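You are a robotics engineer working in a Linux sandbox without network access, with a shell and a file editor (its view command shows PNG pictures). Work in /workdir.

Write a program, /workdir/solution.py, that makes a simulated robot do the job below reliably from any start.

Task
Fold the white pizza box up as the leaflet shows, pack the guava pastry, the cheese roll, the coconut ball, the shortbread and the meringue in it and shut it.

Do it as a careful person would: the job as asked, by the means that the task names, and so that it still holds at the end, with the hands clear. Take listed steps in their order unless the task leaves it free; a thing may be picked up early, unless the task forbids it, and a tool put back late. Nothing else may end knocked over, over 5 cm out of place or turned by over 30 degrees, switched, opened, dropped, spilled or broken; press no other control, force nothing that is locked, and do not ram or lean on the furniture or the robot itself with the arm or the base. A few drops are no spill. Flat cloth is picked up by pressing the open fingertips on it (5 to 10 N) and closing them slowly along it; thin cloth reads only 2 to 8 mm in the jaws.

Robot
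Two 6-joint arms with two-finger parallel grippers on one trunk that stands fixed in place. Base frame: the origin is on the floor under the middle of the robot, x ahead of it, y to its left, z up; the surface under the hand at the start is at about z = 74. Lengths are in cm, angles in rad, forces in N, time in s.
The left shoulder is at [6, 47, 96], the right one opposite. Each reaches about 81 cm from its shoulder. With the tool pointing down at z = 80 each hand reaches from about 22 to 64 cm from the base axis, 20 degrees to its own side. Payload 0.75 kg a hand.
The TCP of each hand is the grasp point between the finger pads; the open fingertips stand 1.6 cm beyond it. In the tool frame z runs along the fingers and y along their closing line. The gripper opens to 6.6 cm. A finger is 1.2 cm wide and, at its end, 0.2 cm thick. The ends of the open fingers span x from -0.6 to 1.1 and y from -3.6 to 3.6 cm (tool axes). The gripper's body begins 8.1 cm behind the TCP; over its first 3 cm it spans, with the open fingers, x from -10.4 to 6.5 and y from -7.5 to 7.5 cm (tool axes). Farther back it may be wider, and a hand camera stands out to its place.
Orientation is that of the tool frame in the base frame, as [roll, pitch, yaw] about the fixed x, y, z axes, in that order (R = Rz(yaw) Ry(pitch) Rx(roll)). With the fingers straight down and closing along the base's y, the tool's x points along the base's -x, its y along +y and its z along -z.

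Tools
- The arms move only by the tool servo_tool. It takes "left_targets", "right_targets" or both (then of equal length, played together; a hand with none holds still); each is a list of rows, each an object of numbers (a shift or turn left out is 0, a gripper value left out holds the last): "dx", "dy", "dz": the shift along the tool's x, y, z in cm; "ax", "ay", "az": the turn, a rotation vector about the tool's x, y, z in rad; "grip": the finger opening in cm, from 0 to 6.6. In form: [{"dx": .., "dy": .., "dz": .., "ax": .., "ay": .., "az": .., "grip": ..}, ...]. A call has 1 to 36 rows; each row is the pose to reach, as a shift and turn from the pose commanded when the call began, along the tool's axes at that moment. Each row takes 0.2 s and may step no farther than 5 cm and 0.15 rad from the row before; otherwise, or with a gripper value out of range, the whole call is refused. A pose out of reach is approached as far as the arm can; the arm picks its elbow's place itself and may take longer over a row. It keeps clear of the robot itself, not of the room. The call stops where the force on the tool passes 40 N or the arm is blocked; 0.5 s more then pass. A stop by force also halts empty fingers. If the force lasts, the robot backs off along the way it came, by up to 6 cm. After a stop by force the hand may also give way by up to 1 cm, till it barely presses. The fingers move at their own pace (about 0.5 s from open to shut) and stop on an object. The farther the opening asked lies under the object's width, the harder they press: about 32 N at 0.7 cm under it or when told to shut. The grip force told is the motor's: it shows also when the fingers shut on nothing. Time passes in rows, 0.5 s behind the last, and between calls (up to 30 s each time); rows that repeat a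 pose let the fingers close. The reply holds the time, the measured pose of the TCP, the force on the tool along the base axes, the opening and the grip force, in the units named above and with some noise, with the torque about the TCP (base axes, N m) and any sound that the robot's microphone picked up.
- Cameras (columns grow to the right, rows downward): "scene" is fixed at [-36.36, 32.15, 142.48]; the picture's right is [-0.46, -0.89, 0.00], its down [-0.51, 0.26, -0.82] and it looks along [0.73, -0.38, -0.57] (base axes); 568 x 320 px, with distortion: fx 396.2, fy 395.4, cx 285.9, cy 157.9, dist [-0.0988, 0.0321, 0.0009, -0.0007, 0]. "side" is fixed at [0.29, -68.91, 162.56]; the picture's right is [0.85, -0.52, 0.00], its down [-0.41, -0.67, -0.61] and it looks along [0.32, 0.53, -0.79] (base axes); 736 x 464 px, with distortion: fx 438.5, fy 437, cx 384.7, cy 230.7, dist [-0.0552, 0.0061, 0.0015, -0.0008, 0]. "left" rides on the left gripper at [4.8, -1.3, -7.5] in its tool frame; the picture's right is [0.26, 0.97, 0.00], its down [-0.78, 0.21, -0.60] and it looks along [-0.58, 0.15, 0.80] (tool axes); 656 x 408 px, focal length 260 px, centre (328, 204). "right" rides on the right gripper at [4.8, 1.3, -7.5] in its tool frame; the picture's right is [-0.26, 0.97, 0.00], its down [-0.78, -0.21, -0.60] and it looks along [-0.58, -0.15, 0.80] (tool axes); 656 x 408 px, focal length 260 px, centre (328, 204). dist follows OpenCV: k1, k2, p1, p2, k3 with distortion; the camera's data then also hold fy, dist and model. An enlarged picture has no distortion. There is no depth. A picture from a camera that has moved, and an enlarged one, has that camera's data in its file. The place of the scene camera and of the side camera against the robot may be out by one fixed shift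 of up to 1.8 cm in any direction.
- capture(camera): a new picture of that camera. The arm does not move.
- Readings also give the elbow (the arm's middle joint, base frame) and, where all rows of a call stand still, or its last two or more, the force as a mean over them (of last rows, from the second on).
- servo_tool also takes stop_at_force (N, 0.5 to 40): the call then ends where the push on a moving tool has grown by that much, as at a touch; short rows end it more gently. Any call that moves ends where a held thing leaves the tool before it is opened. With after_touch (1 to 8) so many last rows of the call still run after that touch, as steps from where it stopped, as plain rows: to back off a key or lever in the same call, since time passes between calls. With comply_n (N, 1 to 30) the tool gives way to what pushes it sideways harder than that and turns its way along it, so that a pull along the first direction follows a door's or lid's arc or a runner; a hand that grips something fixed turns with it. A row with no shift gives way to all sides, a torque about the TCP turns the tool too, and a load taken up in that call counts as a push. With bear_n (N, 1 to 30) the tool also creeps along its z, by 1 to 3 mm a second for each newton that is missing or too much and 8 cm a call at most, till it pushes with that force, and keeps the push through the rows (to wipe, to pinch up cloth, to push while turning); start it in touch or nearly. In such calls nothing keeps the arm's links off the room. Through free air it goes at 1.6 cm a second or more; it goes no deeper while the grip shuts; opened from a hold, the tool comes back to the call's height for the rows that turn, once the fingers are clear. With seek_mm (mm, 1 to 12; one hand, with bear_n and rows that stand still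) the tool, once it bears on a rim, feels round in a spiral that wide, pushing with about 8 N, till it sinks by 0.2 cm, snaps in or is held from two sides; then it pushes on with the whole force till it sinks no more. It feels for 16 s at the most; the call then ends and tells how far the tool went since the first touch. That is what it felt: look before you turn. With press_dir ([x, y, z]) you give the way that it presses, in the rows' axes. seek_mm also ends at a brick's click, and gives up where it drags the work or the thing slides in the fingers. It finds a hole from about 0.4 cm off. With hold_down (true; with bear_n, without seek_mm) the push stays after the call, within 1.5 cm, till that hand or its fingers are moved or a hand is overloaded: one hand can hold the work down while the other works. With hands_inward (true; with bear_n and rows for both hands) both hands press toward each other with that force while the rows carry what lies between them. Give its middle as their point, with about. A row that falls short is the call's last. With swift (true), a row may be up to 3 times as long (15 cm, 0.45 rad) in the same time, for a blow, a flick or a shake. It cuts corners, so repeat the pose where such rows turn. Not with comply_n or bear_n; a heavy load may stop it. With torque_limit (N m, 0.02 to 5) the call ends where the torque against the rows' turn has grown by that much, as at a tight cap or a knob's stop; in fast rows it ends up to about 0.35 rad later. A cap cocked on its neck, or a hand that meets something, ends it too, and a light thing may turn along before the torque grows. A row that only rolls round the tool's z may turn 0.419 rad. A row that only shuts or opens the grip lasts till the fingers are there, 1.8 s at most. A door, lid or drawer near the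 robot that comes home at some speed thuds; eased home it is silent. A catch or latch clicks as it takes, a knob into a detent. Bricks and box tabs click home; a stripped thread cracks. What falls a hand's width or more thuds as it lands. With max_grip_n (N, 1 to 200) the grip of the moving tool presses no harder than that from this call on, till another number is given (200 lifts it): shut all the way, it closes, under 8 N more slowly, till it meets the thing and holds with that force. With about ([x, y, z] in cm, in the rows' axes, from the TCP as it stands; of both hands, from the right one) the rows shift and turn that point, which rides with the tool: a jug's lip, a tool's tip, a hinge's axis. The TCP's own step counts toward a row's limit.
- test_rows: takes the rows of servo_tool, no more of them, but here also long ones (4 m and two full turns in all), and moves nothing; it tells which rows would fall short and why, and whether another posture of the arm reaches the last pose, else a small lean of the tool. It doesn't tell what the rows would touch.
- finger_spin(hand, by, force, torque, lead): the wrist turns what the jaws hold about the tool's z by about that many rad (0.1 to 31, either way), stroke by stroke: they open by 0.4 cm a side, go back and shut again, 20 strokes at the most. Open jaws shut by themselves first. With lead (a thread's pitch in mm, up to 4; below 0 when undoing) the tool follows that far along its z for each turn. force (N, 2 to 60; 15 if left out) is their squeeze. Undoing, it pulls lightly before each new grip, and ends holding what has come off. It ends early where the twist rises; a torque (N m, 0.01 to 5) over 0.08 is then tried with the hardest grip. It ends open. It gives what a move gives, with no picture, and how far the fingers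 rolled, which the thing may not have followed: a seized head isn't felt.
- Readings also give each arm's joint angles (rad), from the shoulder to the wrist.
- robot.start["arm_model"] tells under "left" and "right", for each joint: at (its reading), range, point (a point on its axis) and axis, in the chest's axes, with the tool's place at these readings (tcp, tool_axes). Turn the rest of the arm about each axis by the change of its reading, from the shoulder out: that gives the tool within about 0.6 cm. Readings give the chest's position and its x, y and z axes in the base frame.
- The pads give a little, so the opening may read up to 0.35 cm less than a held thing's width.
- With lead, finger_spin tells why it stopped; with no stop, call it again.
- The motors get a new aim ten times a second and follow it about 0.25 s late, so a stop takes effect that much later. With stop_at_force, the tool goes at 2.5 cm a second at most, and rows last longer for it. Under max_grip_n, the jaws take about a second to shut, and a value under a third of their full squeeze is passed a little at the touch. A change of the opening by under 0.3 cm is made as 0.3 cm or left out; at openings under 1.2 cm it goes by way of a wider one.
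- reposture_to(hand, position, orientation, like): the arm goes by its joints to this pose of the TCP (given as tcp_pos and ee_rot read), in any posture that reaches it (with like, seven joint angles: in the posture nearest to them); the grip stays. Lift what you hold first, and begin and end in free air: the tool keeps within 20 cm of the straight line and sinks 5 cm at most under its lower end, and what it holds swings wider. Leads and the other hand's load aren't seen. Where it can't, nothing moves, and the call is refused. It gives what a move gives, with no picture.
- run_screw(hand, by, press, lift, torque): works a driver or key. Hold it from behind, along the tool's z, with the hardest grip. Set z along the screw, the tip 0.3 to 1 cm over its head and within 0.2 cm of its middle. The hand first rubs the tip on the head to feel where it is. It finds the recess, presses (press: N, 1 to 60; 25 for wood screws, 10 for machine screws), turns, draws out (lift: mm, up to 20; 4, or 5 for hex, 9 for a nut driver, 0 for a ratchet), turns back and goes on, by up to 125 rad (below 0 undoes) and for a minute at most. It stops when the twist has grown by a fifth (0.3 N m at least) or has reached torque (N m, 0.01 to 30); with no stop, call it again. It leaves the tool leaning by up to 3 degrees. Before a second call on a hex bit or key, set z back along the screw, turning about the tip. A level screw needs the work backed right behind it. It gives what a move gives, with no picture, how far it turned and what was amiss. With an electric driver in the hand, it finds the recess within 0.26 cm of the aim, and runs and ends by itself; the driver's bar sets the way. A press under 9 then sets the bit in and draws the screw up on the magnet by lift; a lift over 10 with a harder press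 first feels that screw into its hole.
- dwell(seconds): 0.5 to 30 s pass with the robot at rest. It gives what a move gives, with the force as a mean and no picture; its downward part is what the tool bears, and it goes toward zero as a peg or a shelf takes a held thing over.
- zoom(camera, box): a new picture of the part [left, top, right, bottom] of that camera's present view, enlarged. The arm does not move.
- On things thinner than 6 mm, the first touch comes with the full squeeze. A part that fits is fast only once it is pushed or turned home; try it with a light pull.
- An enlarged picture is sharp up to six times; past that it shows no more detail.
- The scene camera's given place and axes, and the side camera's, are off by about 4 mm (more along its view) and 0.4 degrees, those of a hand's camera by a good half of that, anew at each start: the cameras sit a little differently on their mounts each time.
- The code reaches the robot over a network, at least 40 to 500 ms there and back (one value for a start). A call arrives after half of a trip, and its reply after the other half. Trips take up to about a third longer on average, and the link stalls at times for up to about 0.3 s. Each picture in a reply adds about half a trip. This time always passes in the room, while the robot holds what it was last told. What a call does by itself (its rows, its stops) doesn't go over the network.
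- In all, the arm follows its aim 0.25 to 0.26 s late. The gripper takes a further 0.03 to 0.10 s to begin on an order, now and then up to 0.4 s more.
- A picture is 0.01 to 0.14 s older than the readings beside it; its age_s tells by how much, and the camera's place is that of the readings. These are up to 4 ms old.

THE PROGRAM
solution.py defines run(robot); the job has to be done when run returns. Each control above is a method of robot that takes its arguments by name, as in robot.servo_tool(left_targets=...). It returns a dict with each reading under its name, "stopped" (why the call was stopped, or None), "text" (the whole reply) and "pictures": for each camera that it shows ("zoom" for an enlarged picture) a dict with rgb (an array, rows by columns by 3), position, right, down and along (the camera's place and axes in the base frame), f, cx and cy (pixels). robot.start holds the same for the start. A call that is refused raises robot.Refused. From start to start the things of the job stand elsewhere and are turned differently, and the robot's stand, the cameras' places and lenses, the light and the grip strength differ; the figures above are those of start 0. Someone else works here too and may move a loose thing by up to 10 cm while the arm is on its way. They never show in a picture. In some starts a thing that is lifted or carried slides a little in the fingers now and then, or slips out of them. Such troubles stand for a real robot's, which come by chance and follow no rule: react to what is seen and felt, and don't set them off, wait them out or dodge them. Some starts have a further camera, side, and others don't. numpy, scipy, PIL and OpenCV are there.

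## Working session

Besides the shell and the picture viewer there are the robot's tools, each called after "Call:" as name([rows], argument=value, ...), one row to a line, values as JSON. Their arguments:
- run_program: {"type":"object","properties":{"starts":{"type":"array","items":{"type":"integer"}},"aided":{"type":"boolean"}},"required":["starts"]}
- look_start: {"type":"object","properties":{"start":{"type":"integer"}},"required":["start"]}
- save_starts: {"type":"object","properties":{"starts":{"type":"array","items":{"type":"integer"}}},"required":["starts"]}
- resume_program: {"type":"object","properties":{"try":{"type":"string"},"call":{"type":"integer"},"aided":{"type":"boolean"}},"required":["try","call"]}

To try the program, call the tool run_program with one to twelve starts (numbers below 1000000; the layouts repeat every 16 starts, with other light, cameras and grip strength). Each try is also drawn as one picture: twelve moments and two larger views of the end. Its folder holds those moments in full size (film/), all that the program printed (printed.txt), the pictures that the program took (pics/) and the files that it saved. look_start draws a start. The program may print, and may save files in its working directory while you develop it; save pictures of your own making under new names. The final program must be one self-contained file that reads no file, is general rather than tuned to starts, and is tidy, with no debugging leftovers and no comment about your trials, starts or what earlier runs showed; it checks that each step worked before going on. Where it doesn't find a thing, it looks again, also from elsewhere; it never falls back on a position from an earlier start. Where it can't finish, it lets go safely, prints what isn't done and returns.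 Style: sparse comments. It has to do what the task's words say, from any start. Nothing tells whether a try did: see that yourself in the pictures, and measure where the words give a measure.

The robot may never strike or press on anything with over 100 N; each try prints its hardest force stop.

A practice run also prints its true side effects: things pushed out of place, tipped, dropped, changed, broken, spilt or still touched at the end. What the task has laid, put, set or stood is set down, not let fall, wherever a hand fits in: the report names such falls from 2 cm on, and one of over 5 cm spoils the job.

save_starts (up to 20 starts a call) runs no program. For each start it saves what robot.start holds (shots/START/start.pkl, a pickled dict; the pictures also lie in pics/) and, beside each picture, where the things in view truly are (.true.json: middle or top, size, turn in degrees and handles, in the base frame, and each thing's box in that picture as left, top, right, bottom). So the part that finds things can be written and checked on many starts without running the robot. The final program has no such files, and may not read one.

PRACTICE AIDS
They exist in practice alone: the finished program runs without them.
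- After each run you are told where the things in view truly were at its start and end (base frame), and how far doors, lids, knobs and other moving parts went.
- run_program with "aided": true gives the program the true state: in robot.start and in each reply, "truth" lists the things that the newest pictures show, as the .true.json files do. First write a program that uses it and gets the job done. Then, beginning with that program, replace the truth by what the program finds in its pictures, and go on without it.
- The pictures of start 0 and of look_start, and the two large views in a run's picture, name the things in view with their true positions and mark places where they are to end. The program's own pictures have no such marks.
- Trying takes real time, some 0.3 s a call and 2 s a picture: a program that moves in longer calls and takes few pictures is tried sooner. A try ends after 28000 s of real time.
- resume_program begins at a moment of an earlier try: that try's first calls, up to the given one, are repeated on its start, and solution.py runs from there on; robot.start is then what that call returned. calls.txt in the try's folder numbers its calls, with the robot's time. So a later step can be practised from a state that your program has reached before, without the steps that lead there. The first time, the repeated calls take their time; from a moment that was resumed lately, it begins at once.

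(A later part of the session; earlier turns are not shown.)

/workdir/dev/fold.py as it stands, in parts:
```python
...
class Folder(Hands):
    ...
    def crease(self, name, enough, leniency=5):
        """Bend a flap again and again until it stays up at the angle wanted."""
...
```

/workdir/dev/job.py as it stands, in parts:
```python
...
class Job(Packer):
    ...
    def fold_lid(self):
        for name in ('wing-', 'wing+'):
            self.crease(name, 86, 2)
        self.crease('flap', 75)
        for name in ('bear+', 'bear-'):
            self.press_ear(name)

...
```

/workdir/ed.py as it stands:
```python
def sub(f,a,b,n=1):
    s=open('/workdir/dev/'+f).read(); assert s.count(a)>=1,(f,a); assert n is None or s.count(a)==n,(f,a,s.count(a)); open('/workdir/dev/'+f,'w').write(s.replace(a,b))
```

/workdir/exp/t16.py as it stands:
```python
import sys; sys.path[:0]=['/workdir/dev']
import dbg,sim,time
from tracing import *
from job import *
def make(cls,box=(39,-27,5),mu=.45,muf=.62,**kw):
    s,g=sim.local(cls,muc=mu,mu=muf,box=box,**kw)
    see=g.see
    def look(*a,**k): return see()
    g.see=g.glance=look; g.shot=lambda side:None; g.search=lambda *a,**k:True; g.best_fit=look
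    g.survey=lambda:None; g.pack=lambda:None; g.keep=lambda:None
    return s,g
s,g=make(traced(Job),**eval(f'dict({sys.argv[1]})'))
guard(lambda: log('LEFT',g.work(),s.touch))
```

```bash
cd /workdir; cat dev/roll.py; cat dev/tracing.py
```

```text
from fold import *

GRASP, TURN, PRESS, STANDING = 4.0, 7.0, -5.5, 82.0
ROLLING = (35.0, -21.0)
LATCHED = {'front': 90, 'top': 85, 'inner': 95, 'side+': 89.5, 'side-': 89.5, 'fear+': 89.5, 'fear-': 89.5}
LEFT_VIEWS = (((-3, 19, 19), -90, 13, 110), ((-4, 13, 16), -20, 15, 120), ((-4, 8, 14), 60, 32, 120),
              ((-5, 13, 12), -90, 25, 115), ((-5, 12, 12), -150, 25, 115), ((-5, 9, 12), -90, 35, 120))


class Roller(Folder):
    def look_over(self, guesses=({},), drift=1.0, yaw=0):
        self.use('right')
        self.hop('right', self.box() @ frame(upright(yaw), (-1, 1, 19) if yaw else (-3, 5, 17)), WIDE, 14)
        return self.see(guesses, drift)

    def learn_left(self):
        """Learn the left arm's errors from looks at the box, which must lie still between the right hand's looks."""
        for _ in range(3):
            self.look_over(yaw=90)
            self.look_over(drift=0.02)
            x, P, good = self.x.copy(), self.P.copy(), 0
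            self.park('right')
            for p, *turn in LEFT_VIEWS:
                T = self.box() @ frame(upright(*turn), p)
                if self.arms['left'].slack(T) > 3.5 and self.reaches('left', T):
                    self.hop('left', T, WIDE, 14)
                    views = [self.shot('left')]
                    good += self.best_fit(views, self.rivals()) if good else self.search(views, turn=12, moved=False)
                    self.note('learn', 'left')
            self.park('left')
            self.hop('right', self.lookout('front'), WIDE, 14)
            if good > 1 and self.best_fit([self.shot('right')], self.rivals()):
                return
            self.store(x, P)
        raise Unfinished('the left hand does not see the box')

    def poke(self, box, fold, clear=0.0, force=0.0):
        """The left hand's shut tips on the inner wall, with the front wall upright and the rest folded this far."""
        share = self.folds['top'] / max(1.0, self.folds['top'] + self.folds['inner'])
        top = min(fold * share, 95) if share > 0.5 else max(self.folds['top'], fold - 130)
        F = panel_frames({'front': 88, 'top': top, 'inner': fold - top})['inner']
        normal = -F[:3, 2]
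        R = upright(-90, np.interp(fold, [60, 135], [42, 28]), np.interp(fold, [60, 135], [115, 128]))
        off = THICK / 2 + abs(normal @ R[:, :2]) @ [0.5, 0.2] + clear
        T = frame(R, apply(F, [PRESS, 18.9, 0]) + off * normal)
        return box @ T, 0.0, np.r_[box[:3, :3] @ (-force * (normal if fold < 95 else UP)), 0, 0, 0]

    def on_roll(self, box, clear=0.0, force=0.0):
        """The left hand's shut tips on top of the rolled wall."""
        return box @ frame(upright(-90, 28, 128), (PRESS, 8.95, 5.25 + clear)), 0.0, np.r_[box[:3, :3] @ [0, -0.33, -1] * force, 0, 0, 0]

    def holding(self, S, depth, tilt, front=STANDING, **more):
        chain = [('front', front)] + [(n, self.folds[n]) for n in CURL]
        return S(depth, tilt, min(WIDE, span(chain, depth, tilt) - 0.1), **more)

    def stand_front_up(self, S):
        """Close the outer finger on the front wall till it stands, then lean the hand out of the inner wall's way."""
        rest, chain = min(self.folds['front'], 69), self.chain('front')
        across = outer_face(chain)[:, 0]
        d = min(max(2.6, 0.6 - across.min()), WIDE - 0.3 - span(chain))
        entry = np.clip((WIDE - across.max() - across.min()) / 2, d - 0.8, d)
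        path = [S(entry, 0, WIDE, lift=1.2), S(d, 0, WIDE, lift=1), S(d, 0, WIDE, lift=0.1), S(d, 0, WIDE, down=19, inward=3)]
        most = np.interp(d, [2.6, 3.8], [47, 40])
        for angle in np.linspace(rest, STANDING, 9):
            x, z = outer_face([('front', angle)] + chain[1:])[-1]
            tilt = np.clip(0.9 * (angle - rest), np.degrees(np.arctan2(-x - d, z)) - 9, most)
            path.append(self.holding(S, d, tilt, angle, down=20, inward=4))
        path += [self.holding(S, d, t, down=20, inward=4) for t in np.linspace(tilt, most, int((most - tilt) / 9) + 2)[1:]]
        self.hop('right', S(entry, 0, WIDE, lift=10)[0], WIDE, 10)
        ok = self.move('right', path, 2, 0.1, max_grip_n=15)
        self.note('raised')
        return ok, d, most

    def press_inner(self, S, depth, tilt):
        """Work the inner wall down over the ears in short strokes; if they jam it, try the front wall at other angles."""
        B, arm = S.box, self.arms['left']
        self.hop('left', self.poke(B, 45, 6)[0], 0, 16)
        self.move('left', [self.poke(B, 45, 1)] + [self.poke(B, f, force=2) for f in (55, 65, 75, 85)], 0.8)
        self.note('poke 85', 'left')
        for more, force in ((0, 6), (6, 8), (-6, 8), (10, 10), (-10, 10), (3, 12)):
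            self.move('right', [self.holding(S, depth, tilt, STANDING + more, down=20, inward=4)])
            for low in (106, 110, 113, 114) if more else (98, 102, 106, 110, 112):
                self.move('left', [self.poke(B, low, force=4)] * 2 + [self.poke(B, 88 + 0.65 * (low - 98))] * 2, 0.8)
            self.note('dither', 'left')
            self.move('left', [self.poke(B, f, force=k) for f, k in ((105, 4), (112, 5), (118, force), (118, force))], 0.6)
            self.note('poke 120', 'left')
            if arm.pose()[2, 3] < self.poke(B, 118)[0][2, 3] + 0.8:
                self.move('left', [(arm.pose(), 0, np.r_[-4 * UP, 0, 0, 0])])
                return True
        return False

    def step_round(self, S, depth, tilt):
        """While the left hand holds the inner wall down, bring the right up past its edge and look."""
        aside = Stance(S.box, (TURN, 9.65), (0, 1))
        self.move('right', [self.holding(S, depth, tilt, lift=0.4)]
                  + [S(d, min(t, tilt), WIDE, lift=0.5) for d, t in ((3.9, 42), (4.4, 32), (5.0, 18), (5.6, 6), (5.85, 0))]
                  + [aside(d, 0, WIDE, lift=h) for d, h in ((5.85, 0.7), (5.85, 4.3), (5.4, 5.5), (4.5, 7.5))], 1.5, 0.09)
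        self.learn('right')
        self.note('regrasp')
        tops = (96, 55) if self.folds['top'] > self.folds['inner'] else (50, 15)
        bent = [dict(zip(LATCHED, (88, t, total - t, 89, 89, 90, 90))) for total in (105, 120, 135) for t in tops]
        self.loosen(0.8, 0.05)
        if not self.best_fit([self.shot('right')], self.rivals(bent + [self.curls(0)[0] | {'front': a} for a in (35, 60)]), least=15):
            self.store(*self.rivals(bent[2:3])[0])
        return self.folds['front'] > 74 and sum(self.folds[n] for n in ('front', *CURL)) > 180

    def turn_down(self):
        """Push the inner wall's face down and home with one fingertip, the other one behind the front wall."""
        S, start = Stance(self.box(), (TURN, 9.65), (0, 1)), np.array([self.folds[n] for n in ('front', *CURL)])

        def at(total, clear=0.0, down=0.0):
            front = np.interp(total, [start.sum(), 240], [start[0], 89])
            top = max(start[1], total - front - 120)
            F = panel_frames({'front': front, 'top': top, 'inner': total - front - top})['inner']
            _, y, z = apply(F, [0, np.interp(total, [215, 240], [18.6, 19.4]), -THICK / 2])
            return S(9.65 - y, 0, 9.75 - y + np.clip(z + clear - 3, 0, 0.7), lift=z - THICK + clear, down=down)

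        self.move('right', [at(start.sum(), 2.5), at(start.sum(), 0.3), at(start.sum() + 5, down=5)], 1.2, max_grip_n=200)
        self.note('on face')
        self.back_off('left', 8)
        self.move('right', [at(total, down=6) for total in np.arange(start.sum() + 10, 241, 5)] + [S(3.1, 0, 3.25, lift=0.3, down=k) for k in (6, 0)], 0.6)
        self.note('turned')
        return S

    def squeeze_roll(self, S):
        """Pinch the two walls together; rocking the hand helps the tabs over the floor."""
        arm = self.arms['right']
        for k in range(15):
            w = arm.opening
            if w < 1.05 or w > 3.8 or np.linalg.norm(self.error('right')[:3]) > 1.4:
                break
            tilt = 2 if k % 3 == 2 else min(14, 5 + 3 * (k % 3) + 2 * (k // 3))
            self.move('right', [S(w - 0.3, tilt, w, lift=0.25, grip=max(0, w - 1.0))] * 3, 0.6)
            self.note('squeeze')
        return 0.55 < arm.opening < 1.05

    def seat_tabs(self, S):
        """Pinch and ease so that the tabs drop into their slots; if they don't click, press the roll down as well."""
        for force in (0, 20, 25, 28):
            if force:
                self.move('left', [self.on_roll(S.box, k) for k in (2, 0.5)] + [self.on_roll(S.box, 0, force)] * 3, 1.0)
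                self.note(f'top {force}', 'left')
            for squeeze in (200, 7, 5, 12) if force else (200, 7):
                self.move('right', [S(0.75, 4, 0.85, lift=0.3, grip=0)] * 7, max_grip_n=squeeze)
                self.note(f'squeezed {squeeze}')
                self.move('right', [S(1.0, 3, 1.3, lift=0.4)] * 3)
                self.note('eased')
                if self.clicks:
                    break
            if force:
                self.move('left', [self.on_roll(S.box, k) for k in (0, 2)], 1.0)
            if self.clicks:
                return

    def roll_once(self):
        arm, self.clicks = self.arms['right'], 0
        S = Stance(self.box(), (GRASP, 9.65), (0, 1))
        ok, depth, tilt = self.stand_front_up(S)
        if not (ok and self.press_inner(S, depth, tilt)):
            self.back_off('left', 9 * ok)
            self.step_off(S, [self.holding(S, depth, t, down=15) for t in (tilt, 30, 15)] * ok + [S(depth, 5, WIDE, down=12)], depth)
        elif self.step_round(S, depth, tilt):
            S = self.turn_down()
            if self.squeeze_roll(S):
                self.seat_tabs(S)
            self.back_off('left', 4)
            way = ((1.2, 2, 0.8), (2, 3.5, 1), (3, WIDE, 1)) if self.clicks else ((3, 4, 1), (3.8, WIDE, 2), (3.8, WIDE, 5))
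            self.move('right', [S(d, 0, max(w, arm.opening), lift=h) for d, w, h in way] + [S(3.5, 0, WIDE, lift=10)], 1.5)
        else:
            self.back_off('left', 9)
        self.note('free')
        self.park('left')

    def can_roll(self, box):
        S, aside = (Stance(box, (x, 9.65), (0, 1)) for x in (GRASP, TURN))
        return (all(self.reaches('right', aside(d, 0, WIDE, lift=h)[0]) for d in (3, 5.85) for h in (0, 7.5))
                and all(self.reaches('left', self.poke(box, *p)[0]) for p in ((45, 6), (45, 0), (85, -1), (100, -1), (118, -1.5), (118, 4)))
                and all(self.reaches('right', S(*p, lift=h)[0]) for *p, h in ((2.6, 0, WIDE, 10), (2.6, 0, WIDE, 0), (2.6, 47, 5, 0))))

    def roll_in(self):
        """Raise the front wall and roll its inner half over the ears until its tabs click."""
        for attempt in range(4):
            for name in ('side-', 'side+'):
                handle = self.folds[name] < 77 and self.handle([name], self.x[BOX])
                if handle and (name == 'side-' or self.can_roll(self.box())):
                    self.carry_box(*handle, None)
            if not self.make_room(ROLLING, self.can_roll):
                raise Unfinished('there is no room to roll the front wall in')
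            if 'left' not in self.learnt:
                self.learn_left()
                self.learnt.add('left')
            self.stand_over(lambda: self.lookout('front'), height=11)
            before = self.folds
            self.fixed -= set(LATCHED)
            self.roll_once()
            if self.clicks:
                self.fix(LATCHED)
                return self.look_over(drift=1.5)
            curls = (before['top'], before['inner']), (50, 0), (72, 0), (72, 22), (72, 45), (50, 60), (20, 78)
            sprung = [dict(zip(LATCHED, (f, *curl, 84, 84, e, e))) for f, e in ((36, 68), (54, 80)) for curl in curls]
            self.inspect([self.facing(FLAPS['front'][0], 90), self.lookout('front'), self.facing(FLAPS['front'][0], 135)],
                         sprung + [LATCHED], ['front'], 2, 11)
            self.note('sprung')
            if sum(self.folds[n] for n in ('front', *CURL)) > 260:
                return self.fix(LATCHED)
        raise Unfinished('the front wall does not click in')
from dbg import *
import dbg
def traced(cls):
    class T(cls):
        def note(s,tag,side='right'): dbg._state(s,tag,side); s.keep()
        def note_seen(s,side,seen):
            T={t['name']:t for t in s.reply.get('truth',[])}; b=tbox(s.reply.get('truth',[])); o=s.x[BOX][:2]-b[0][:2] if b else getattr(s,'o',np.zeros(2)); s.o=o
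            log(f'   spot {side[0]} #{s.robot.n}',' | '.join(f'{n[:3]}{"*"*(n in s.packed)} ({p[0]:.1f} {p[1]:.1f} {np.degrees(p[2]):.0f}) m{p[3]:.2f}'+(' e(%.1f %.1f)'%tuple(p[:2]-o-T[n]['centre'][:2]) if n in T else '') for n,p in seen.items()))
        def keep(s):
            if isinstance(s.robot,Counted):
                d={k:v for k,v in s.__dict__.items() if k not in('robot','seen','reply','shots')}
                pickle.dump((s.robot.n,d),open(f'ck_{s.robot.n}.pkl','wb'))
        def best_fit(s,views,guesses,*a,**k):
            view=views[-1]; side=view.side; x0=s.x.copy(); P0=s.P.copy(); ok=super().best_fit(views,guesses,*a,**k); f=s.seen[1]; tr=s.reply.get('truth',[]); b=tbox(tr); tf=tfolds(tr)
            if f:
                fo=dict(zip(FOLDS,f['x'][FOLD])); e=f['x'][BOX]-b[0] if b else np.zeros(3)
                log(f'   {"ok" if ok else "NO"} {side[0]} #{s.robot.n} n{f["count"]} s{f["share"]:.2f} u{f["surprise"]:.0f} at({f["x"][BOX][0]:.1f} {f["x"][BOX][1]:.1f} {np.degrees(f["x"][BOX][2]):.1f}) off({e[0]:.1f} {e[1]:.1f} {np.degrees(e[2]):.1f})',' '.join(f'{k}={v:.0f}'+(f'!{tf[k]:.0f}' if k in tf and abs(tf[k]-v)>3 else '') for k,v in fo.items() if abs(v-x0[FOLD][FOLDS.index(k)])>1.5 or f['before'][FOLD,FOLD][FOLDS.index(k)].max()>20 or abs(tf.get(k,v)-v)>3))
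            else: log('   NO fit')
            pickle.dump(dict(side=side,rgb=cv2.imencode('.jpg',view.rgb,[cv2.IMWRITE_JPEG_QUALITY,97])[1],K=view.K,x=x0,P=P0,q=view.q,w=s.arms[side].opening,truth=tr,guesses=guesses[:40],fixed=set(s.fixed),load=s.load,more=[(cv2.imencode('.jpg',v.rgb,[cv2.IMWRITE_JPEG_QUALITY,97])[1],v.q) for v in views[:-1]],args=(a,k)),open(f'look_{s.robot.n}.pkl','wb'))
            return ok
    return T
def guard(f):
    import traceback; t=time.time(); log('begin',time.strftime('%T'))
    try: f()
    except (Exception,Timeout): log(traceback.format_exc()[-900:])
    log('end',time.strftime('%T'),round(time.time()-t),'cpu',round(time.process_time()))
```

```bash
cd /workdir; python3 - <<'E'
from ed import sub
sub('job.py',"self.crease('flap', 75)","self.crease('flap', 71)")
E
cp -r dev bak/dev_1600; python3 -c "
import sys; sys.path[:0]=['dev','exp']
import job; print('ok')"; cat dev/dbg.py | head -130
```

```text
ok
from rig import *
import pickle
from PIL import Image
np.set_printoptions(precision=2,suppress=True,linewidth=200)
NAMES={'front wall':'front','wall top':'top','inner wall':'inner','back wall':'back','lid':'lid','lid flap':'flap','left side':'side+','right side':'side-','left front ear':'fear+','right front ear':'fear-','left back ear':'bear+','right back ear':'bear-','left lid wing':'wing+','right lid wing':'wing-'}
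def tbox(truth):
    for t in truth:
        if t['name']=='white pizza box': return np.array([*t['centre'][:2],np.radians((t['yaw']%360)-180)]),t['centre'][2],t['tilt']
    return None
def tfolds(truth): return {NAMES[t['name'][16:]]:t['now'] for t in truth if 'now' in t and t['name'][16:] in NAMES}
def draw(view,pose,folds={},k=1):
    im=cv2.resize(view.rgb,None,fx=k,fy=k,interpolation=cv2.INTER_CUBIC)
    idx,loc,uv,n,kind=visible_edges(view,pose,folds)
    for p,c in zip(uv,kind): cv2.circle(im,(int((p[0]+.5)*k*8-4),int((p[1]+.5)*k*8-4)),6,[(255,0,0),(0,0,255),(255,0,255)][c],-1,cv2.LINE_AA,3)
    return im
LOG=None
def log(*a):
    global LOG
    LOG=LOG or open('log.txt','w')
    print(*a,file=LOG,flush=True)
def state(g,tag='',side='right'):
    tr=g.reply.get('truth',[]); b=tbox(tr); B=g.box(); a=g.arms[side]
    log(f'{tag:10s} t={g.reply["clock"]:.0f} tip',apply(inv(B),a.pose()[:3,3]),'err',B[:3,:3].T@g.error(side)[:3],'F',B[:3,:3].T@a.force,'w',a.opening,g.reply[side+'_grip_force'],
        'box',b and (b[0][:2],round(np.degrees(b[0][2])),b[1],b[2]),{k:v for k,v in tfolds(tr).items() if abs(v)>0.5},[l for l in g.reply['text'].split('\n') if 'sound' in l or 'heard' in l or 'click' in l] or '')
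def snap(g,cam,at,half=16,name=None):
    v=View(g.robot.start['pictures'][cam]) if not hasattr(g,'cams') else g.cams[cam]
    p=apply(g.box(),at); u=v.project(v.pose,p); r=v.K[0,0]*half/np.linalg.norm(p-v.pose[:3,3]); ry=r*v.h/v.w
    return g.robot.zoom(camera=cam,box=[int(max(0,u[0]-r)),int(max(0,u[1]-ry)),int(min(v.w,u[0]+r)),int(min(v.h,u[1]+ry))])
def hand(g,p,yaw=0,tilt=(0,0,0)):
    return g.box()@frame(rv(np.radians(tilt))@rv([0,0,np.radians(yaw)])@DOWN,p)
def calibrate(g,truth):
    g.x[BOX]=tbox(truth)[0]
    for k,(p,yaw,tilt) in enumerate((([0,-4,18],0,(0,0,0)),([-2,-12,12],90,(0,0,0)),([-6,0,8],90,(10,25,0)),([4,8,9],-90,(-15,-15,0)),([-4,-4,8],0,(0,0,0)))):
        g.travel('right',hand(g,p,yaw,tilt),6.6)
        v=g.picture('right')
        if k==0: log('mount',g.fit_mount('right',v),g.x[6:9])
        ok=g.look('right',v); f=g.seen[1]
        log(ok,f['count'],round(f['share'],2),round(f['surprise'],1),'dq',np.degrees(g.x[:6]),g.x[6:9],g.x[14:15],g.x[BOX],'qerr',np.degrees(g.arms['right'].q-g.arms['right'].aim),g.arms['right'].way,g.error('right')[:3])

class Counted:
    def __init__(s,robot,n=0): s._r=robot; s.n=n; s.start=robot.start; s.Refused=robot.Refused
    def __getattr__(s,k):
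        f=getattr(s._r,k)
        def call(**kw):
            s.n+=1
            return f(**kw)
        return call
def ckpt(g,name):
    d={k:v for k,v in g.__dict__.items() if k not in('robot','seen')}
    d.setdefault('cams',{c:View(p) for c,p in g.robot.start['pictures'].items() if c in CAM})
    pickle.dump((g.robot.n,d),open(f'ck_{name}.pkl','wb')); log('CKPT',name,'call',g.robot.n)
def restore(robot,run,name,cls=None):
    import glob
    n,d=pickle.load(open(glob.glob(f'/workdir/runs/{run}*/ck_{name}.pkl')[0],'rb'))
    cls=cls or Rig; g=cls.__new__(cls); g.__dict__.update(d); g.robot=Counted(robot,n); g.store(g.x,g.P); return g
def state(g,tag='',side='right'):
    tr=g.reply.get('truth',[]); b=tbox(tr); B=g.box(); a=g.arms[side]; T=inv(B)@a.pose()
    known={'clock','chest position','chest axes'}
    extra=[l for l in g.reply['text'].split('\n') if not l.startswith(('left_','right_','clock','chest','right joints','left joints'))]
    log(f'{tag:9s} #{getattr(g.robot,"n",0)} tips',apply(T,[0,a.opening/2,0]),apply(T,[0,-a.opening/2,0]),'err',(B[:3,:3].T@g.error(side)[:3]).round(1),'F',(B[:3,:3].T@a.force).round(0),'w',a.opening,g.reply[side+'_grip_force'],
        'box',b and (*b[0][:2].tolist(),round(np.degrees(b[0][2])),b[1],b[2]),{k:round(v,1) for k,v in tfolds(tr).items() if abs(v)>0.25},extra or '')
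def state(g,tag='',side='right'):
    tr=g.reply.get('truth',[]); b=tbox(tr); B=g.box(); a=g.arms[side]; T=inv(B)@a.pose()
    extra=[l[:70] for l in g.reply['text'].split('\n') if not l.startswith(('left_','right_','clock','chest','right joints','left joints','stops so far'))]
    log(f'{tag:9s} #{getattr(g.robot,"n",0)} t{g.reply["clock"]:.0f} tips',apply(T,[0.,a.opening/2,0]),apply(T,[0.,-a.opening/2,0]),'err',(B[:3,:3].T@g.error(side)[:3]).round(1),'F',(B[:3,:3].T@a.force).round(0),'w',a.opening,g.reply[side+'_grip_force'],
        'box',b and (*b[0][:2].tolist(),round(np.degrees(b[0][2])),b[1],b[2]),{k:round(v,1) for k,v in tfolds(tr).items() if abs(v)>0.25},extra or '')
def pinch(g,c,u,a,w,back=0.5,z=0.28,grip=None,yaw=None,roll=0):
    """inner tip 'back' behind crease point c, outward direction u, tilt a"""
    u=np.array([*u,0.]); R=rv(np.cross(u,UP)*np.radians(a))
    p=np.array([*c,z])-back*u+R@u*w/2
    yaw=(0 if abs(u[1])>0.5 else 90) if yaw is None else yaw
    return g.box()@frame(R@rv(u*np.radians(roll))@rv([0,0,np.radians(yaw)])@DOWN,p),w if grip is None else grip
def sync(g):
    b=tbox(g.reply.get('truth',[]))
    if b: g.x[BOX][:2]=b[0][:2]+g.off if hasattr(g,'off') else b[0][:2]
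    if b and abs(g.x[BOX][2]-b[0][2])>0.01: g.x[BOX][2]=b[0][2]
def fold(g,n): return tfolds(g.reply.get('truth',[])).get(n,np.nan)
_state=state
def state(g,tag='',side='right'):
    _state(g,tag,side); save(g)
def save(g):
    if not hasattr(g,'cams'): g.cams={c:View(p) for c,p in g.robot.start['pictures'].items() if c in CAM}
    for v in g.cams.values(): v.rgb=None
    d={k:v for k,v in g.__dict__.items() if k not in('robot','seen','trace','reply')}
    pickle.dump((g.robot.n,d),open(f'ck_{g.robot.n}.pkl','wb'))
_restore=restore
def restore(robot,run,name,cls=None):
    g=_restore(robot,run,name,cls); g.reply=robot.start; return g
def corner(L,th):
    t=np.radians(th); return np.array([L*np.cos(t)+0.14*np.sin(t),0.14+L*np.sin(t)-0.14*np.cos(t)])
def stuck(L,d,th0,phi0,th):
    I=np.array([-d,0.28]); p=np.radians(phi0); s=(corner(L,th0)-I)@[-np.sin(p),np.cos(p)]
    v=corner(L,th)-I; phi=np.arctan2(v[1],v[0])-np.arcsin(s/np.linalg.norm(v))
    return np.degrees(phi),np.sqrt(v@v-s*s)-0.094*max(s,0)
SPOT={'side+':((11.15,0),(1,0),4.8),'side-':((-11.15,0),(-1,0),4.8),'wing+':((10.65,-25),(1,0),4.05),'wing-':((-10.65,-25),(-1,0),4.05),'flap':((0,-32.78),(0,-1),4.12),'inner':((0,15.14),(0,1),4.58)}
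def restore(robot,run,name,cls=None):
    g=_restore(robot,run,name,cls); g.reply=robot.start
    for a in g.arms.values():
        if not hasattr(a,'push'): a.push=np.zeros(6); a.led=np.zeros(6)
    return g
DATA=[]
def rec(g,side='right'):
    a=g.arms[side]
    DATA.append((a.aim+a.led+a.bias+a.band*a.way,a.q,a.force,np.array(g.reply[side+'_ft_torque']),a.chain(a.q)[1],a.way.copy(),a.push,g.reply['stopped']))
    pickle.dump(DATA,open('data.pkl','wb'))

def _state(g,tag='',side='right'):
    tr=g.reply.get('truth',[]); b=tbox(tr); B=g.box(); a=g.arms[side]; T=inv(B)@a.pose()
    extra=[l[:110] for l in g.reply['text'].split('\n') if l and not l.startswith(('left_','right_','clock','chest','right joints','left joints','stops so far'))]
    f=lambda v,n=1:'('+' '.join(f'{x:.{n}f}' for x in v)+')'
    log(f'{tag:9s} #{getattr(g.robot,"n",0)} t{g.reply["clock"]:.0f} {side[0]}',f(apply(T,[0.,a.opening/2,0])),f(apply(T,[0.,-a.opening/2,0])),'e'+f(B[:3,:3].T@g.error(side)[:3]),'F'+f(B[:3,:3].T@a.force,0),f'w{a.opening:.2f}/{g.reply[side+"_grip_force"]:.0f}',
        'box'+f([*b[0][:2],np.degrees(b[0][2]),b[1]-74.1,b[2]]) if b else '',' '.join(f'{k}={v:.0f}' for k,v in tfolds(tr).items() if abs(v)>2),*extra)
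class Timeout(BaseException): pass
class Counted:
    def __init__(s,robot,n=0,limit=3600): s._r=robot; s.n=n; s.start=robot.start; s.Refused=robot.Refused; s.until=time.time()+limit
    def __getattr__(s,k):
        f=getattr(s._r,k)
        def call(**kw):
            if time.time()>s.until: raise Timeout()
            s.n+=1
            return f(**kw)
        return call

def shrink(x,P=None):
    k=np.r_[0:30,42:59] if len(x)==59 else np.arange(len(x))
    return x[k],None if P is None else P[np.ix_(k,k)]
def restore(robot,run,name,cls=None):
    import glob
    n,d=pickle.load(open(glob.glob(f'/workdir/runs/{run}*/ck_{name}.pkl')[0],'rb'))
    g=cls.__new__(cls); cls.__init__(g,robot); g.__dict__.update(d); g.robot=Counted(robot,n); g.store(*shrink(g.x,g.P)); g.reply=robot.start; return g
```

```bash
cd /tmp; timeout 560 python3 /workdir/exp/t16.py "box=(39,-27,5)" 2>&1 | tail -25 | cut -c1-220
```

```text
ear       #274 t806 r (4.2 -7.0 0.3) (8.2 -4.9 0.6) e(-0.4 -0.1 -0.0) F(-19 -5 25) w4.57/1 box(44.6 -25.1 4.5 0.0 0.0) front=89 top=96 inner=83 flap=75 side+=89 side-=89 fear+=89 fear-=89 bear+=169 bear-=58 wing+=94 wing
ear       #278 t822 r (-4.7 -6.9 0.3) (-8.7 -4.7 0.7) e(-0.1 0.1 0.0) F(10 3 15) w4.51/0 box(44.6 -25.1 4.5 0.0 0.0) front=89 top=96 inner=83 flap=75 side+=89 side-=89 fear+=89 fear-=89 bear+=88 bear-=175 wing+=94 wing-=
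DONE creasing the wings and the flap #280 t829 r (-4.4 -6.9 7.3) (-8.1 -12.3 7.9) e(0.0 0.0 0.0) F(-3 -0 -7) w6.60/0 box(44.6 -25.1 4.6 0.0 0.0) front=89 top=96 inner=83 flap=75 side+=89 side-=89 fear+=89 fear-=89 bear+=
carried box #284 t840 r (7.8 -3.0 7.8) (14.4 -3.0 7.8) e(-0.0 0.0 0.0) F(-3 -4 -5) w6.60/0 box(31.9 -9.6 0.1 0.0 0.0) front=89 top=96 inner=83 flap=75 side+=89 side-=89 fear+=89 fear-=89 bear+=88 bear-=90 wing+=94 wing-=
anchor (-90, 12, 90) #287 t849 l (-5.0 -0.9 0.4) (-5.0 -0.9 0.4) e(0.0 0.1 -0.1) F(3 -6 23) w0.00/0 box(31.9 -9.6 0.1 0.0 0.0) front=89 top=96 inner=83 flap=75 side+=89 side-=89 fear+=89 fear-=89 bear+=88 bear-=90 wing+=
pinched   #288 t852 r (5.0 -32.8 1.6) (5.0 -33.0 1.6) e(-0.0 -0.1 -0.0) F(3 0 7) w0.27/12 box(31.9 -9.6 0.1 0.0 0.0) front=89 top=96 inner=83 flap=86 side+=89 side-=89 fear+=89 fear-=89 bear+=88 bear-=90 wing+=94 wing-=9
lifted    #289 t858 r (5.0 -8.1 24.1) (5.0 -8.3 24.3) e(-0.0 -0.0 -0.0) F(-15 -22 -10) w0.28/13 box(31.9 -9.6 0.1 0.0 0.0) front=89 top=96 inner=83 back=82 lid=10 flap=46 side+=89 side-=89 fear+=89 fear-=89 bear+=89 bear
raised    #292 t866 r (5.0 -21.7 14.9) (5.0 -26.5 19.5) e(0.0 0.0 0.0) F(-1 -3 -6) w6.60/0 box(31.9 -9.6 0.1 0.0 0.0) front=89 top=96 inner=83 back=25 flap=75 side+=89 side-=89 fear+=89 fear-=89 bear+=89 bear-=90 wing+=9
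DONE raising the lid #294 t872 r (-2.0 -2.7 27.0) (-2.0 -9.3 27.0) e(0.0 -0.0 -0.0) F(9 10 6) w6.60/0 box(31.9 -9.6 0.1 0.0 0.0) front=89 top=96 inner=83 back=25 flap=75 side+=89 side-=89 fear+=89 fear-=89 bear+=89 bear-
DONE packing the pastries #294 t872 r (-2.0 -2.7 27.0) (-2.0 -9.3 27.0) e(0.0 -0.0 -0.0) F(9 10 6) w6.60/0 box(31.9 -9.6 0.1 0.0 0.0) front=89 top=96 inner=83 back=25 flap=75 side+=89 side-=89 fear+=89 fear-=89 bear+=89 
anchor (-90, 43, 90) #297 t878 l (-0.5 9.1 5.4) (-0.5 9.1 5.4) e(-0.0 0.0 0.0) F(3 -1 21) w-0.00/0 box(31.9 -9.6 0.1 0.0 0.0) front=89 top=96 inner=83 back=25 flap=75 side+=89 side-=89 fear+=89 fear-=89 bear+=89 bear-=90
behind    #298 t883 r (0.0 -34.9 5.0) (0.0 -34.9 5.0) e(0.0 -0.0 0.0) F(-6 4 9) w-0.00/0 box(31.9 -9.6 0.1 0.0 0.0) front=89 top=96 inner=83 back=25 flap=75 side+=89 side-=89 fear+=89 fear-=89 bear+=89 bear-=90 wing+=94 
over      #300 t891 r (0.1 -3.0 17.1) (0.1 -3.0 17.1) e(0.1 -0.1 0.0) F(-8 -8 3) w-0.00/0 box(31.9 -9.6 0.2 0.1 1.0) front=89 top=96 inner=83 back=91 lid=28 flap=75 side+=90 side-=90 fear+=89 fear-=89 bear+=90 bear-=90 w
wings     #301 t893 r (0.1 -0.2 15.1) (0.1 -0.2 15.1) e(0.1 -0.1 0.0) F(-7 -9 3) w-0.00/0 box(31.9 -9.6 0.3 0.1 1.0) front=89 top=96 inner=83 back=91 lid=43 flap=75 side+=90 side-=90 fear+=89 fear-=89 bear+=90 bear-=90 w
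wings     #302 t896 r (0.1 2.7 11.2) (0.1 2.7 11.2) e(0.1 -0.0 0.1) F(-6 -10 4) w0.00/0 box(32.0 -9.6 0.3 0.1 1.0) front=89 top=96 inner=83 back=91 lid=63 flap=75 side+=90 side-=90 fear+=89 fear-=89 bear+=90 bear-=90 win
tucked    #303 t900 l (-0.4 8.2 10.2) (-0.4 8.2 10.2) e(0.1 0.1 0.1) F(-6 12 3) w-0.00/0 box(32.0 -9.6 0.3 0.0 0.0) front=89 top=96 inner=83 back=84 lid=70 flap=87 side+=90 side-=90 fear+=89 fear-=89 bear+=90 bear-=90 wi
lowered   #304 t903 r (0.0 3.8 8.4) (0.0 3.8 8.3) e(0.0 0.0 0.2) F(-7 -10 8) w0.01/0 box(32.0 -10.1 0.3 0.0 0.0) front=89 top=96 inner=83 back=86 lid=81 flap=87 side+=90 side-=90 fear+=89 fear-=89 bear+=89 bear-=89 wing+
lowered   #305 t906 r (0.4 4.6 8.4) (0.4 4.7 8.4) e(0.4 0.6 1.7) F(-10 -14 21) w-0.03/0 box(32.4 -9.6 0.3 0.0 0.0) front=89 top=96 inner=83 back=91 lid=76 flap=93 side+=90 side-=90 fear+=89 fear-=89 bear+=90 bear-=90 win
lowered   #306 t908 r (0.4 4.3 7.2) (0.4 4.3 7.2) e(0.4 0.3 0.5) F(-1 -3 7) w-0.01/0 box(32.4 -10.1 0.2 0.0 0.0) front=89 top=96 inner=83 back=86 lid=86 flap=91 side+=90 side-=90 fear+=89 fear-=89 bear+=89 bear-=89 wing+
pressed   #309 t912 r (-0.3 3.6 4.8) (-0.3 3.6 4.8) e(-0.3 -0.5 -0.9) F(3 2 6) w-0.01/0 box(32.4 -10.2 0.3 0.0 0.0) front=89 top=97 inner=83 back=87 lid=94 flap=86 side+=90 side-=90 fear+=89 fear-=89 bear+=89 bear-=89 wi
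shut      #311 t916 r (-0.0 -1.0 25.4) (-0.0 -6.7 22.1) e(-0.0 -0.0 -0.0) F(-1 0 -7) w6.60/0 box(32.4 -10.2 0.3 0.0 0.0) front=89 top=97 inner=83 back=87 lid=94 flap=86 side+=90 side-=90 fear+=89 fear-=89 bear+=89 bear-=
seen      #313 t922 r (-6.4 3.9 27.0) (-6.5 -2.7 27.0) e(0.0 0.0 -0.0) F(-7 -13 -6) w6.60/0 box(32.4 -10.2 0.3 0.0 0.0) front=89 top=97 inner=83 back=87 lid=94 flap=86 side+=90 side-=90 fear+=89 fear-=89 bear+=89 bear-=8
DONE shutting the lid #313 t922 r (-6.4 3.9 27.0) (-6.5 -2.7 27.0) e(0.0 0.0 -0.0) F(-7 -13 -6) w6.60/0 box(32.4 -10.2 0.3 0.0 0.0) front=89 top=97 inner=83 back=87 lid=94 flap=86 side+=90 side-=90 fear+=89 fear-=89 bear
LEFT [] {}
end 15:59:44 132 cpu 133
```

Call:
run_program(starts=[48,49,50,51,52,53,55,57,60,61,62,63], aided=true)

```text
start 48: the program ran to its end; ended at 2006 s after 982 calls; force stops 0; side effects: none; picture: runs/052_start48/film.png
truly, at the start (base frame, cm): white pizza box middle [34.7, -21.6, 74.1], turned 157.0 degrees; guava pastry middle [41.7, 31.8, 75.4], turned 167.0 degrees; white pizza box inside top [34.6, -21.8, 74.3], turned 157.0 degrees; cheese roll middle [33.4, 33.5, 75.5], turned 167.0 degrees; coconut ball middle [39.1, 23.5, 75.8], turned 162.0 degrees; shortbread middle [30.2, 23.1, 75.3], turned 162.0 degrees; meringue middle [36.6, 15.2, 75.9], turned 164.0 degrees; baking sheet middle [35.1, 24.7, 74.4], turned 163.0 degrees; white pizza box wall top middle [40.6, -8.0, 74.1], turned to -0.0 degrees (shut 90.0, open 0.0); white pizza box inner wall middle [41.7, -5.6, 74.1], turned to 0.0 degrees (shut 90.0, open 0.0); white pizza box front wall middle [39.5, -10.5, 74.1], turned to -0.0 degrees (shut 90.0, open 0.0); white pizza box right front ear middle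 [27.1, -5.0, 74.1], turned to -0.0 degrees (shut 90.0, open 0.0); white pizza box right side middle [22.3, -16.2, 74.1], turned to 0.0 degrees (shut 90.0, open 0.0); white pizza box left front ear middle [52.0, -15.8, 74.1], turned to -0.0 degrees (shut 90.0, open 0.0); white pizza box left side middle [47.2, -27.0, 74.1], turned to 0.0 degrees (shut 90.0, open 0.0); leaflet middle [67.2, -11.3, 87.3], turned -76.0 degrees
truly, at the end (base frame, cm): white pizza box middle [33.3, 5.6, 74.1], turned 170.0 degrees; guava pastry middle [41.1, 31.9, 75.4], turned 169.0 degrees; white pizza box inside top [33.3, 5.5, 74.3], turned 170.0 degrees; cheese roll middle [26.9, 10.3, 75.4], turned 81.0 degrees; coconut ball middle [39.1, 27.9, 75.8], turned 170.0 degrees; shortbread middle [32.5, 1.7, 75.2], turned 167.0 degrees; meringue middle [38.2, 0.5, 75.8], turned -120.0 degrees; white pizza box wall top middle [34.9, 14.8, 79.0], turned to 80.8 degrees (shut 90.0, open 0.0); white pizza box right front ear middle [26.7, 16.2, 76.6], turned to 89.6 degrees (shut 90.0, open 0.0); baking sheet middle [35.2, 29.6, 74.4], turned 170.0 degrees; white pizza box front wall middle [34.9, 15.2, 76.6], turned to 89.5 degrees (shut 90.0, open 0.0); white pizza box inner wall middle [34.8, 14.5, 76.7], turned to 98.3 degrees (shut 90.0, open 0.0); white pizza box lid flap middle [28.1, -24.5, 84.7], turned to 83.4 degrees (shut 90.0, open 0.0); white pizza box left front ear middle [43.0, 13.4, 76.6], turned to 89.6 degrees (shut 90.0, open 0.0); white pizza box right side middle [22.3, 7.5, 76.6], turned to 88.7 degrees (shut 90.0, open 0.0); white pizza box left side middle [44.3, 3.7, 76.6], turned to 89.2 degrees (shut 90.0, open 0.0)
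truly, parts that move: white pizza box wall top turns from 90 (shut) to 0 (open) degrees: -0 at the start, -0 to 146.4 on the way, 80.8 at the end; white pizza box inner wall turns from 90 (shut) to 0 (open) degrees: 0 at the start, -0.8 to 109.3 on the way, 98.3 at the end; white pizza box front wall turns from 90 (shut) to 0 (open) degrees: -0 at the start, -0.2 to 93.3 on the way, 89.5 at the end; white pizza box right front ear turns from 90 (shut) to 0 (open) degrees: -0 at the start, -13.2 to 125.9 on the way, 89.6 at the end; white pizza box right side turns from 90 (shut) to 0 (open) degrees: 0 at the start, 0 to 140.9 on the way, 88.7 at the end; white pizza box left front ear turns from 90 (shut) to 0 (open) degrees: -0 at the start, -12.3 to 120.2 on the way, 89.6 at the end; white pizza box left side turns from 90 (shut) to 0 (open) degrees: 0 at the start, 0 to 140.6 on the way, 89.2 at the end; white pizza box back wall turns from 90 (shut) to 0 (open) degrees: -0 at the start, -0.3 to 83 on the way, 23.4 at the end
packing the pastries: left hand: [33.  -5.6 74.9]

start 49: the program ran to its end; ended at 1395 s after 606 calls; force stops 8, the hardest at 44 N; side effects: none; picture: runs/052_start49/film.png
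truly, at the start (base frame, cm): white pizza box middle [35.5, -13.8, 74.1], turned 169.0 degrees; guava pastry middle [63.7, 12.5, 75.4], turned 73.0 degrees; white pizza box inside top [35.5, -14.0, 74.3], turned 169.0 degrees; cheese roll middle [65.9, 20.7, 75.5], turned 73.0 degrees; coconut ball middle [55.6, 15.6, 75.8], turned 69.0 degrees; shortbread middle [55.8, 24.5, 75.3], turned 68.0 degrees; meringue middle [47.5, 18.7, 75.9], turned 70.0 degrees; white pizza box left side middle [48.8, -16.4, 74.1], turned to 0.0 degrees (shut 90.0, open 0.0); white pizza box front wall middle [37.9, -2.0, 74.1], turned to -0.0 degrees (shut 90.0, open 0.0); white pizza box back wall middle [33.2, -25.6, 74.1], turned to -0.0 degrees (shut 90.0, open 0.0); white pizza box wall top middle [38.4, 0.7, 74.1], turned to -0.0 degrees (shut 90.0, open 0.0); white pizza box left front ear middle [51.2, -4.4, 74.1], turned to -0.0 degrees (shut 90.0, open 0.0); white pizza box left back ear middle [46.5, -28.2, 74.1], turned to 0.0 degrees (shut 90.0, open 0.0); white pizza box inner wall middle [38.9, 3.4, 74.1], turned to 0.0 degrees (shut 90.0, open 0.0); baking sheet middle [57.1, 19.5, 74.4], turned 69.0 degrees; white pizza box right side middle [22.2, -11.2, 74.1], turned to 0.0 degrees (shut 90.0, open 0.0)
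truly, at the end (base frame, cm): white pizza box middle [38.3, -7.2, 74.1], turned -153.0 degrees; guava pastry middle [40.4, -10.0, 75.3], turned 12.0 degrees; white pizza box inside top [38.4, -7.4, 74.3], turned -153.0 degrees; cheese roll middle [36.5, -3.8, 75.4], turned 132.0 degrees; coconut ball middle [34.1, -11.9, 75.7], turned 98.0 degrees; shortbread middle [31.0, -7.9, 75.2], turned 94.0 degrees; meringue middle [42.8, -2.0, 75.8], turned 96.0 degrees; white pizza box right lid wing middle [35.8, -25.9, 86.8], turned to 93.2 degrees (shut 90.0, open 0.0); white pizza box lid flap middle [47.0, -24.7, 95.0], turned to 81.9 degrees (shut 90.0, open 0.0); white pizza box lid middle [45.9, -22.6, 85.7], turned to 20.3 degrees (shut 90.0, open 0.0); white pizza box wall top middle [34.1, 1.1, 79.0], turned to 82.8 degrees (shut 90.0, open 0.0); white pizza box left front ear middle [41.5, 4.8, 76.6], turned to 89.9 degrees (shut 90.0, open 0.0); white pizza box front wall middle [34.0, 1.4, 76.6], turned to 89.4 degrees (shut 90.0, open 0.0); white pizza box inner wall middle [34.3, 0.8, 76.7], turned to 96.3 degrees (shut 90.0, open 0.0); baking sheet middle [57.6, 19.1, 74.4], turned 69.0 degrees; white pizza box right back ear middle [34.8, -19.4, 76.6], turned to 90.3 degrees (shut 90.0, open 0.0)
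truly, parts that move: white pizza box left side turns from 90 (shut) to 0 (open) degrees: 0 at the start, 0 to 142.5 on the way, 88.7 at the end; white pizza box front wall turns from 90 (shut) to 0 (open) degrees: -0 at the start, -0.3 to 95 on the way, 89.4 at the end; white pizza box back wall turns from 90 (shut) to 0 (open) degrees: -0 at the start, -0.4 to 82.2 on the way, 43.8 at the end; white pizza box wall top turns from 90 (shut) to 0 (open) degrees: -0 at the start, -0 to 148.2 on the way, 82.8 at the end; white pizza box left front ear turns from 90 (shut) to 0 (open) degrees: -0 at the start, -17.5 to 126.2 on the way, 89.9 at the end; white pizza box left back ear turns from 90 (shut) to 0 (open) degrees: 0 at the start, -17.5 to 172 on the way, 90.4 at the end; white pizza box inner wall turns from 90 (shut) to 0 (open) degrees: 0 at the start, -0.6 to 109.6 on the way, 96.3 at the end; white pizza box right side turns from 90 (shut) to 0 (open) degrees: 0 at the start, 0 to 141.8 on the way, 88.8 at the end
shutting the lid: the lid does not stay shut
shutting the lid: right hand: [ 53.8 -38.5  79. ]
shutting the lid: right hand: [ 53.7 -38.5  79. ]

start 50: the program ran to its end; ended at 1551 s after 660 calls; force stops 1, the hardest at 47 N; side effects: none; picture: runs/052_start50/film.png
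truly, at the start (base frame, cm): white pizza box middle [33.9, -20.3, 74.1], turned -173.0 degrees; guava pastry middle [49.7, 5.0, 75.4], turned 72.0 degrees; white pizza box inside top [33.9, -20.4, 74.3], turned -173.0 degrees; cheese roll middle [52.1, 13.1, 75.5], turned 72.0 degrees; coconut ball middle [41.6, 8.4, 75.8], turned 67.0 degrees; shortbread middle [42.0, 17.3, 75.3], turned 67.0 degrees; meringue middle [33.6, 11.7, 75.9], turned 69.0 degrees; white pizza box front wall middle [32.5, -8.3, 74.1], turned to -0.0 degrees (shut 90.0, open 0.0); white pizza box wall top middle [32.2, -5.6, 74.1], turned to -0.0 degrees (shut 90.0, open 0.0); baking sheet middle [43.2, 12.2, 74.4], turned 67.0 degrees; white pizza box inner wall middle [31.9, -2.9, 74.1], turned to 0.0 degrees (shut 90.0, open 0.0); white pizza box right front ear middle [19.0, -9.7, 74.1], turned to -0.0 degrees (shut 90.0, open 0.0); white pizza box left front ear middle [46.0, -6.6, 74.1], turned to -0.0 degrees (shut 90.0, open 0.0); white pizza box right side middle [20.4, -21.8, 74.1], turned to 0.0 degrees (shut 90.0, open 0.0); white pizza box left side middle [47.4, -18.7, 74.1], turned to 0.0 degrees (shut 90.0, open 0.0); white pizza box back wall middle [35.3, -32.3, 74.1], turned to -0.0 degrees (shut 90.0, open 0.0)
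truly, at the end (base frame, cm): white pizza box middle [32.7, -9.7, 74.1], turned -174.0 degrees; guava pastry middle [32.2, -5.9, 75.3], turned 80.0 degrees; white pizza box inside top [32.7, -9.9, 74.3], turned -174.0 degrees; cheese roll middle [38.7, -5.3, 75.4], turned 7.0 degrees; coconut ball middle [27.6, -14.4, 75.7], turned 62.0 degrees; shortbread middle [26.0, -7.4, 75.2], turned 71.0 degrees; meringue middle [32.9, -13.3, 75.8], turned 74.0 degrees; baking sheet middle [43.2, 12.2, 74.4], turned 67.0 degrees; white pizza box wall top middle [31.8, -0.4, 78.9], turned to 92.8 degrees (shut 90.0, open 0.0); white pizza box front wall middle [31.7, 0.0, 76.6], turned to 89.4 degrees (shut 90.0, open 0.0); white pizza box inner wall middle [31.8, -0.8, 76.6], turned to 86.3 degrees (shut 90.0, open 0.0); white pizza box left front ear middle [40.0, 0.4, 76.6], turned to 89.6 degrees (shut 90.0, open 0.0); white pizza box lid flap middle [31.8, -1.2, 76.3], turned to 85.2 degrees (shut 90.0, open 0.0); white pizza box right front ear middle [23.6, -1.2, 76.6], turned to 89.6 degrees (shut 90.0, open 0.0); white pizza box right back ear middle [25.2, -19.8, 76.6], turned to 89.5 degrees (shut 90.0, open 0.0); white pizza box back wall middle [33.6, -19.4, 76.6], turned to 87.6 degrees (shut 90.0, open 0.0)
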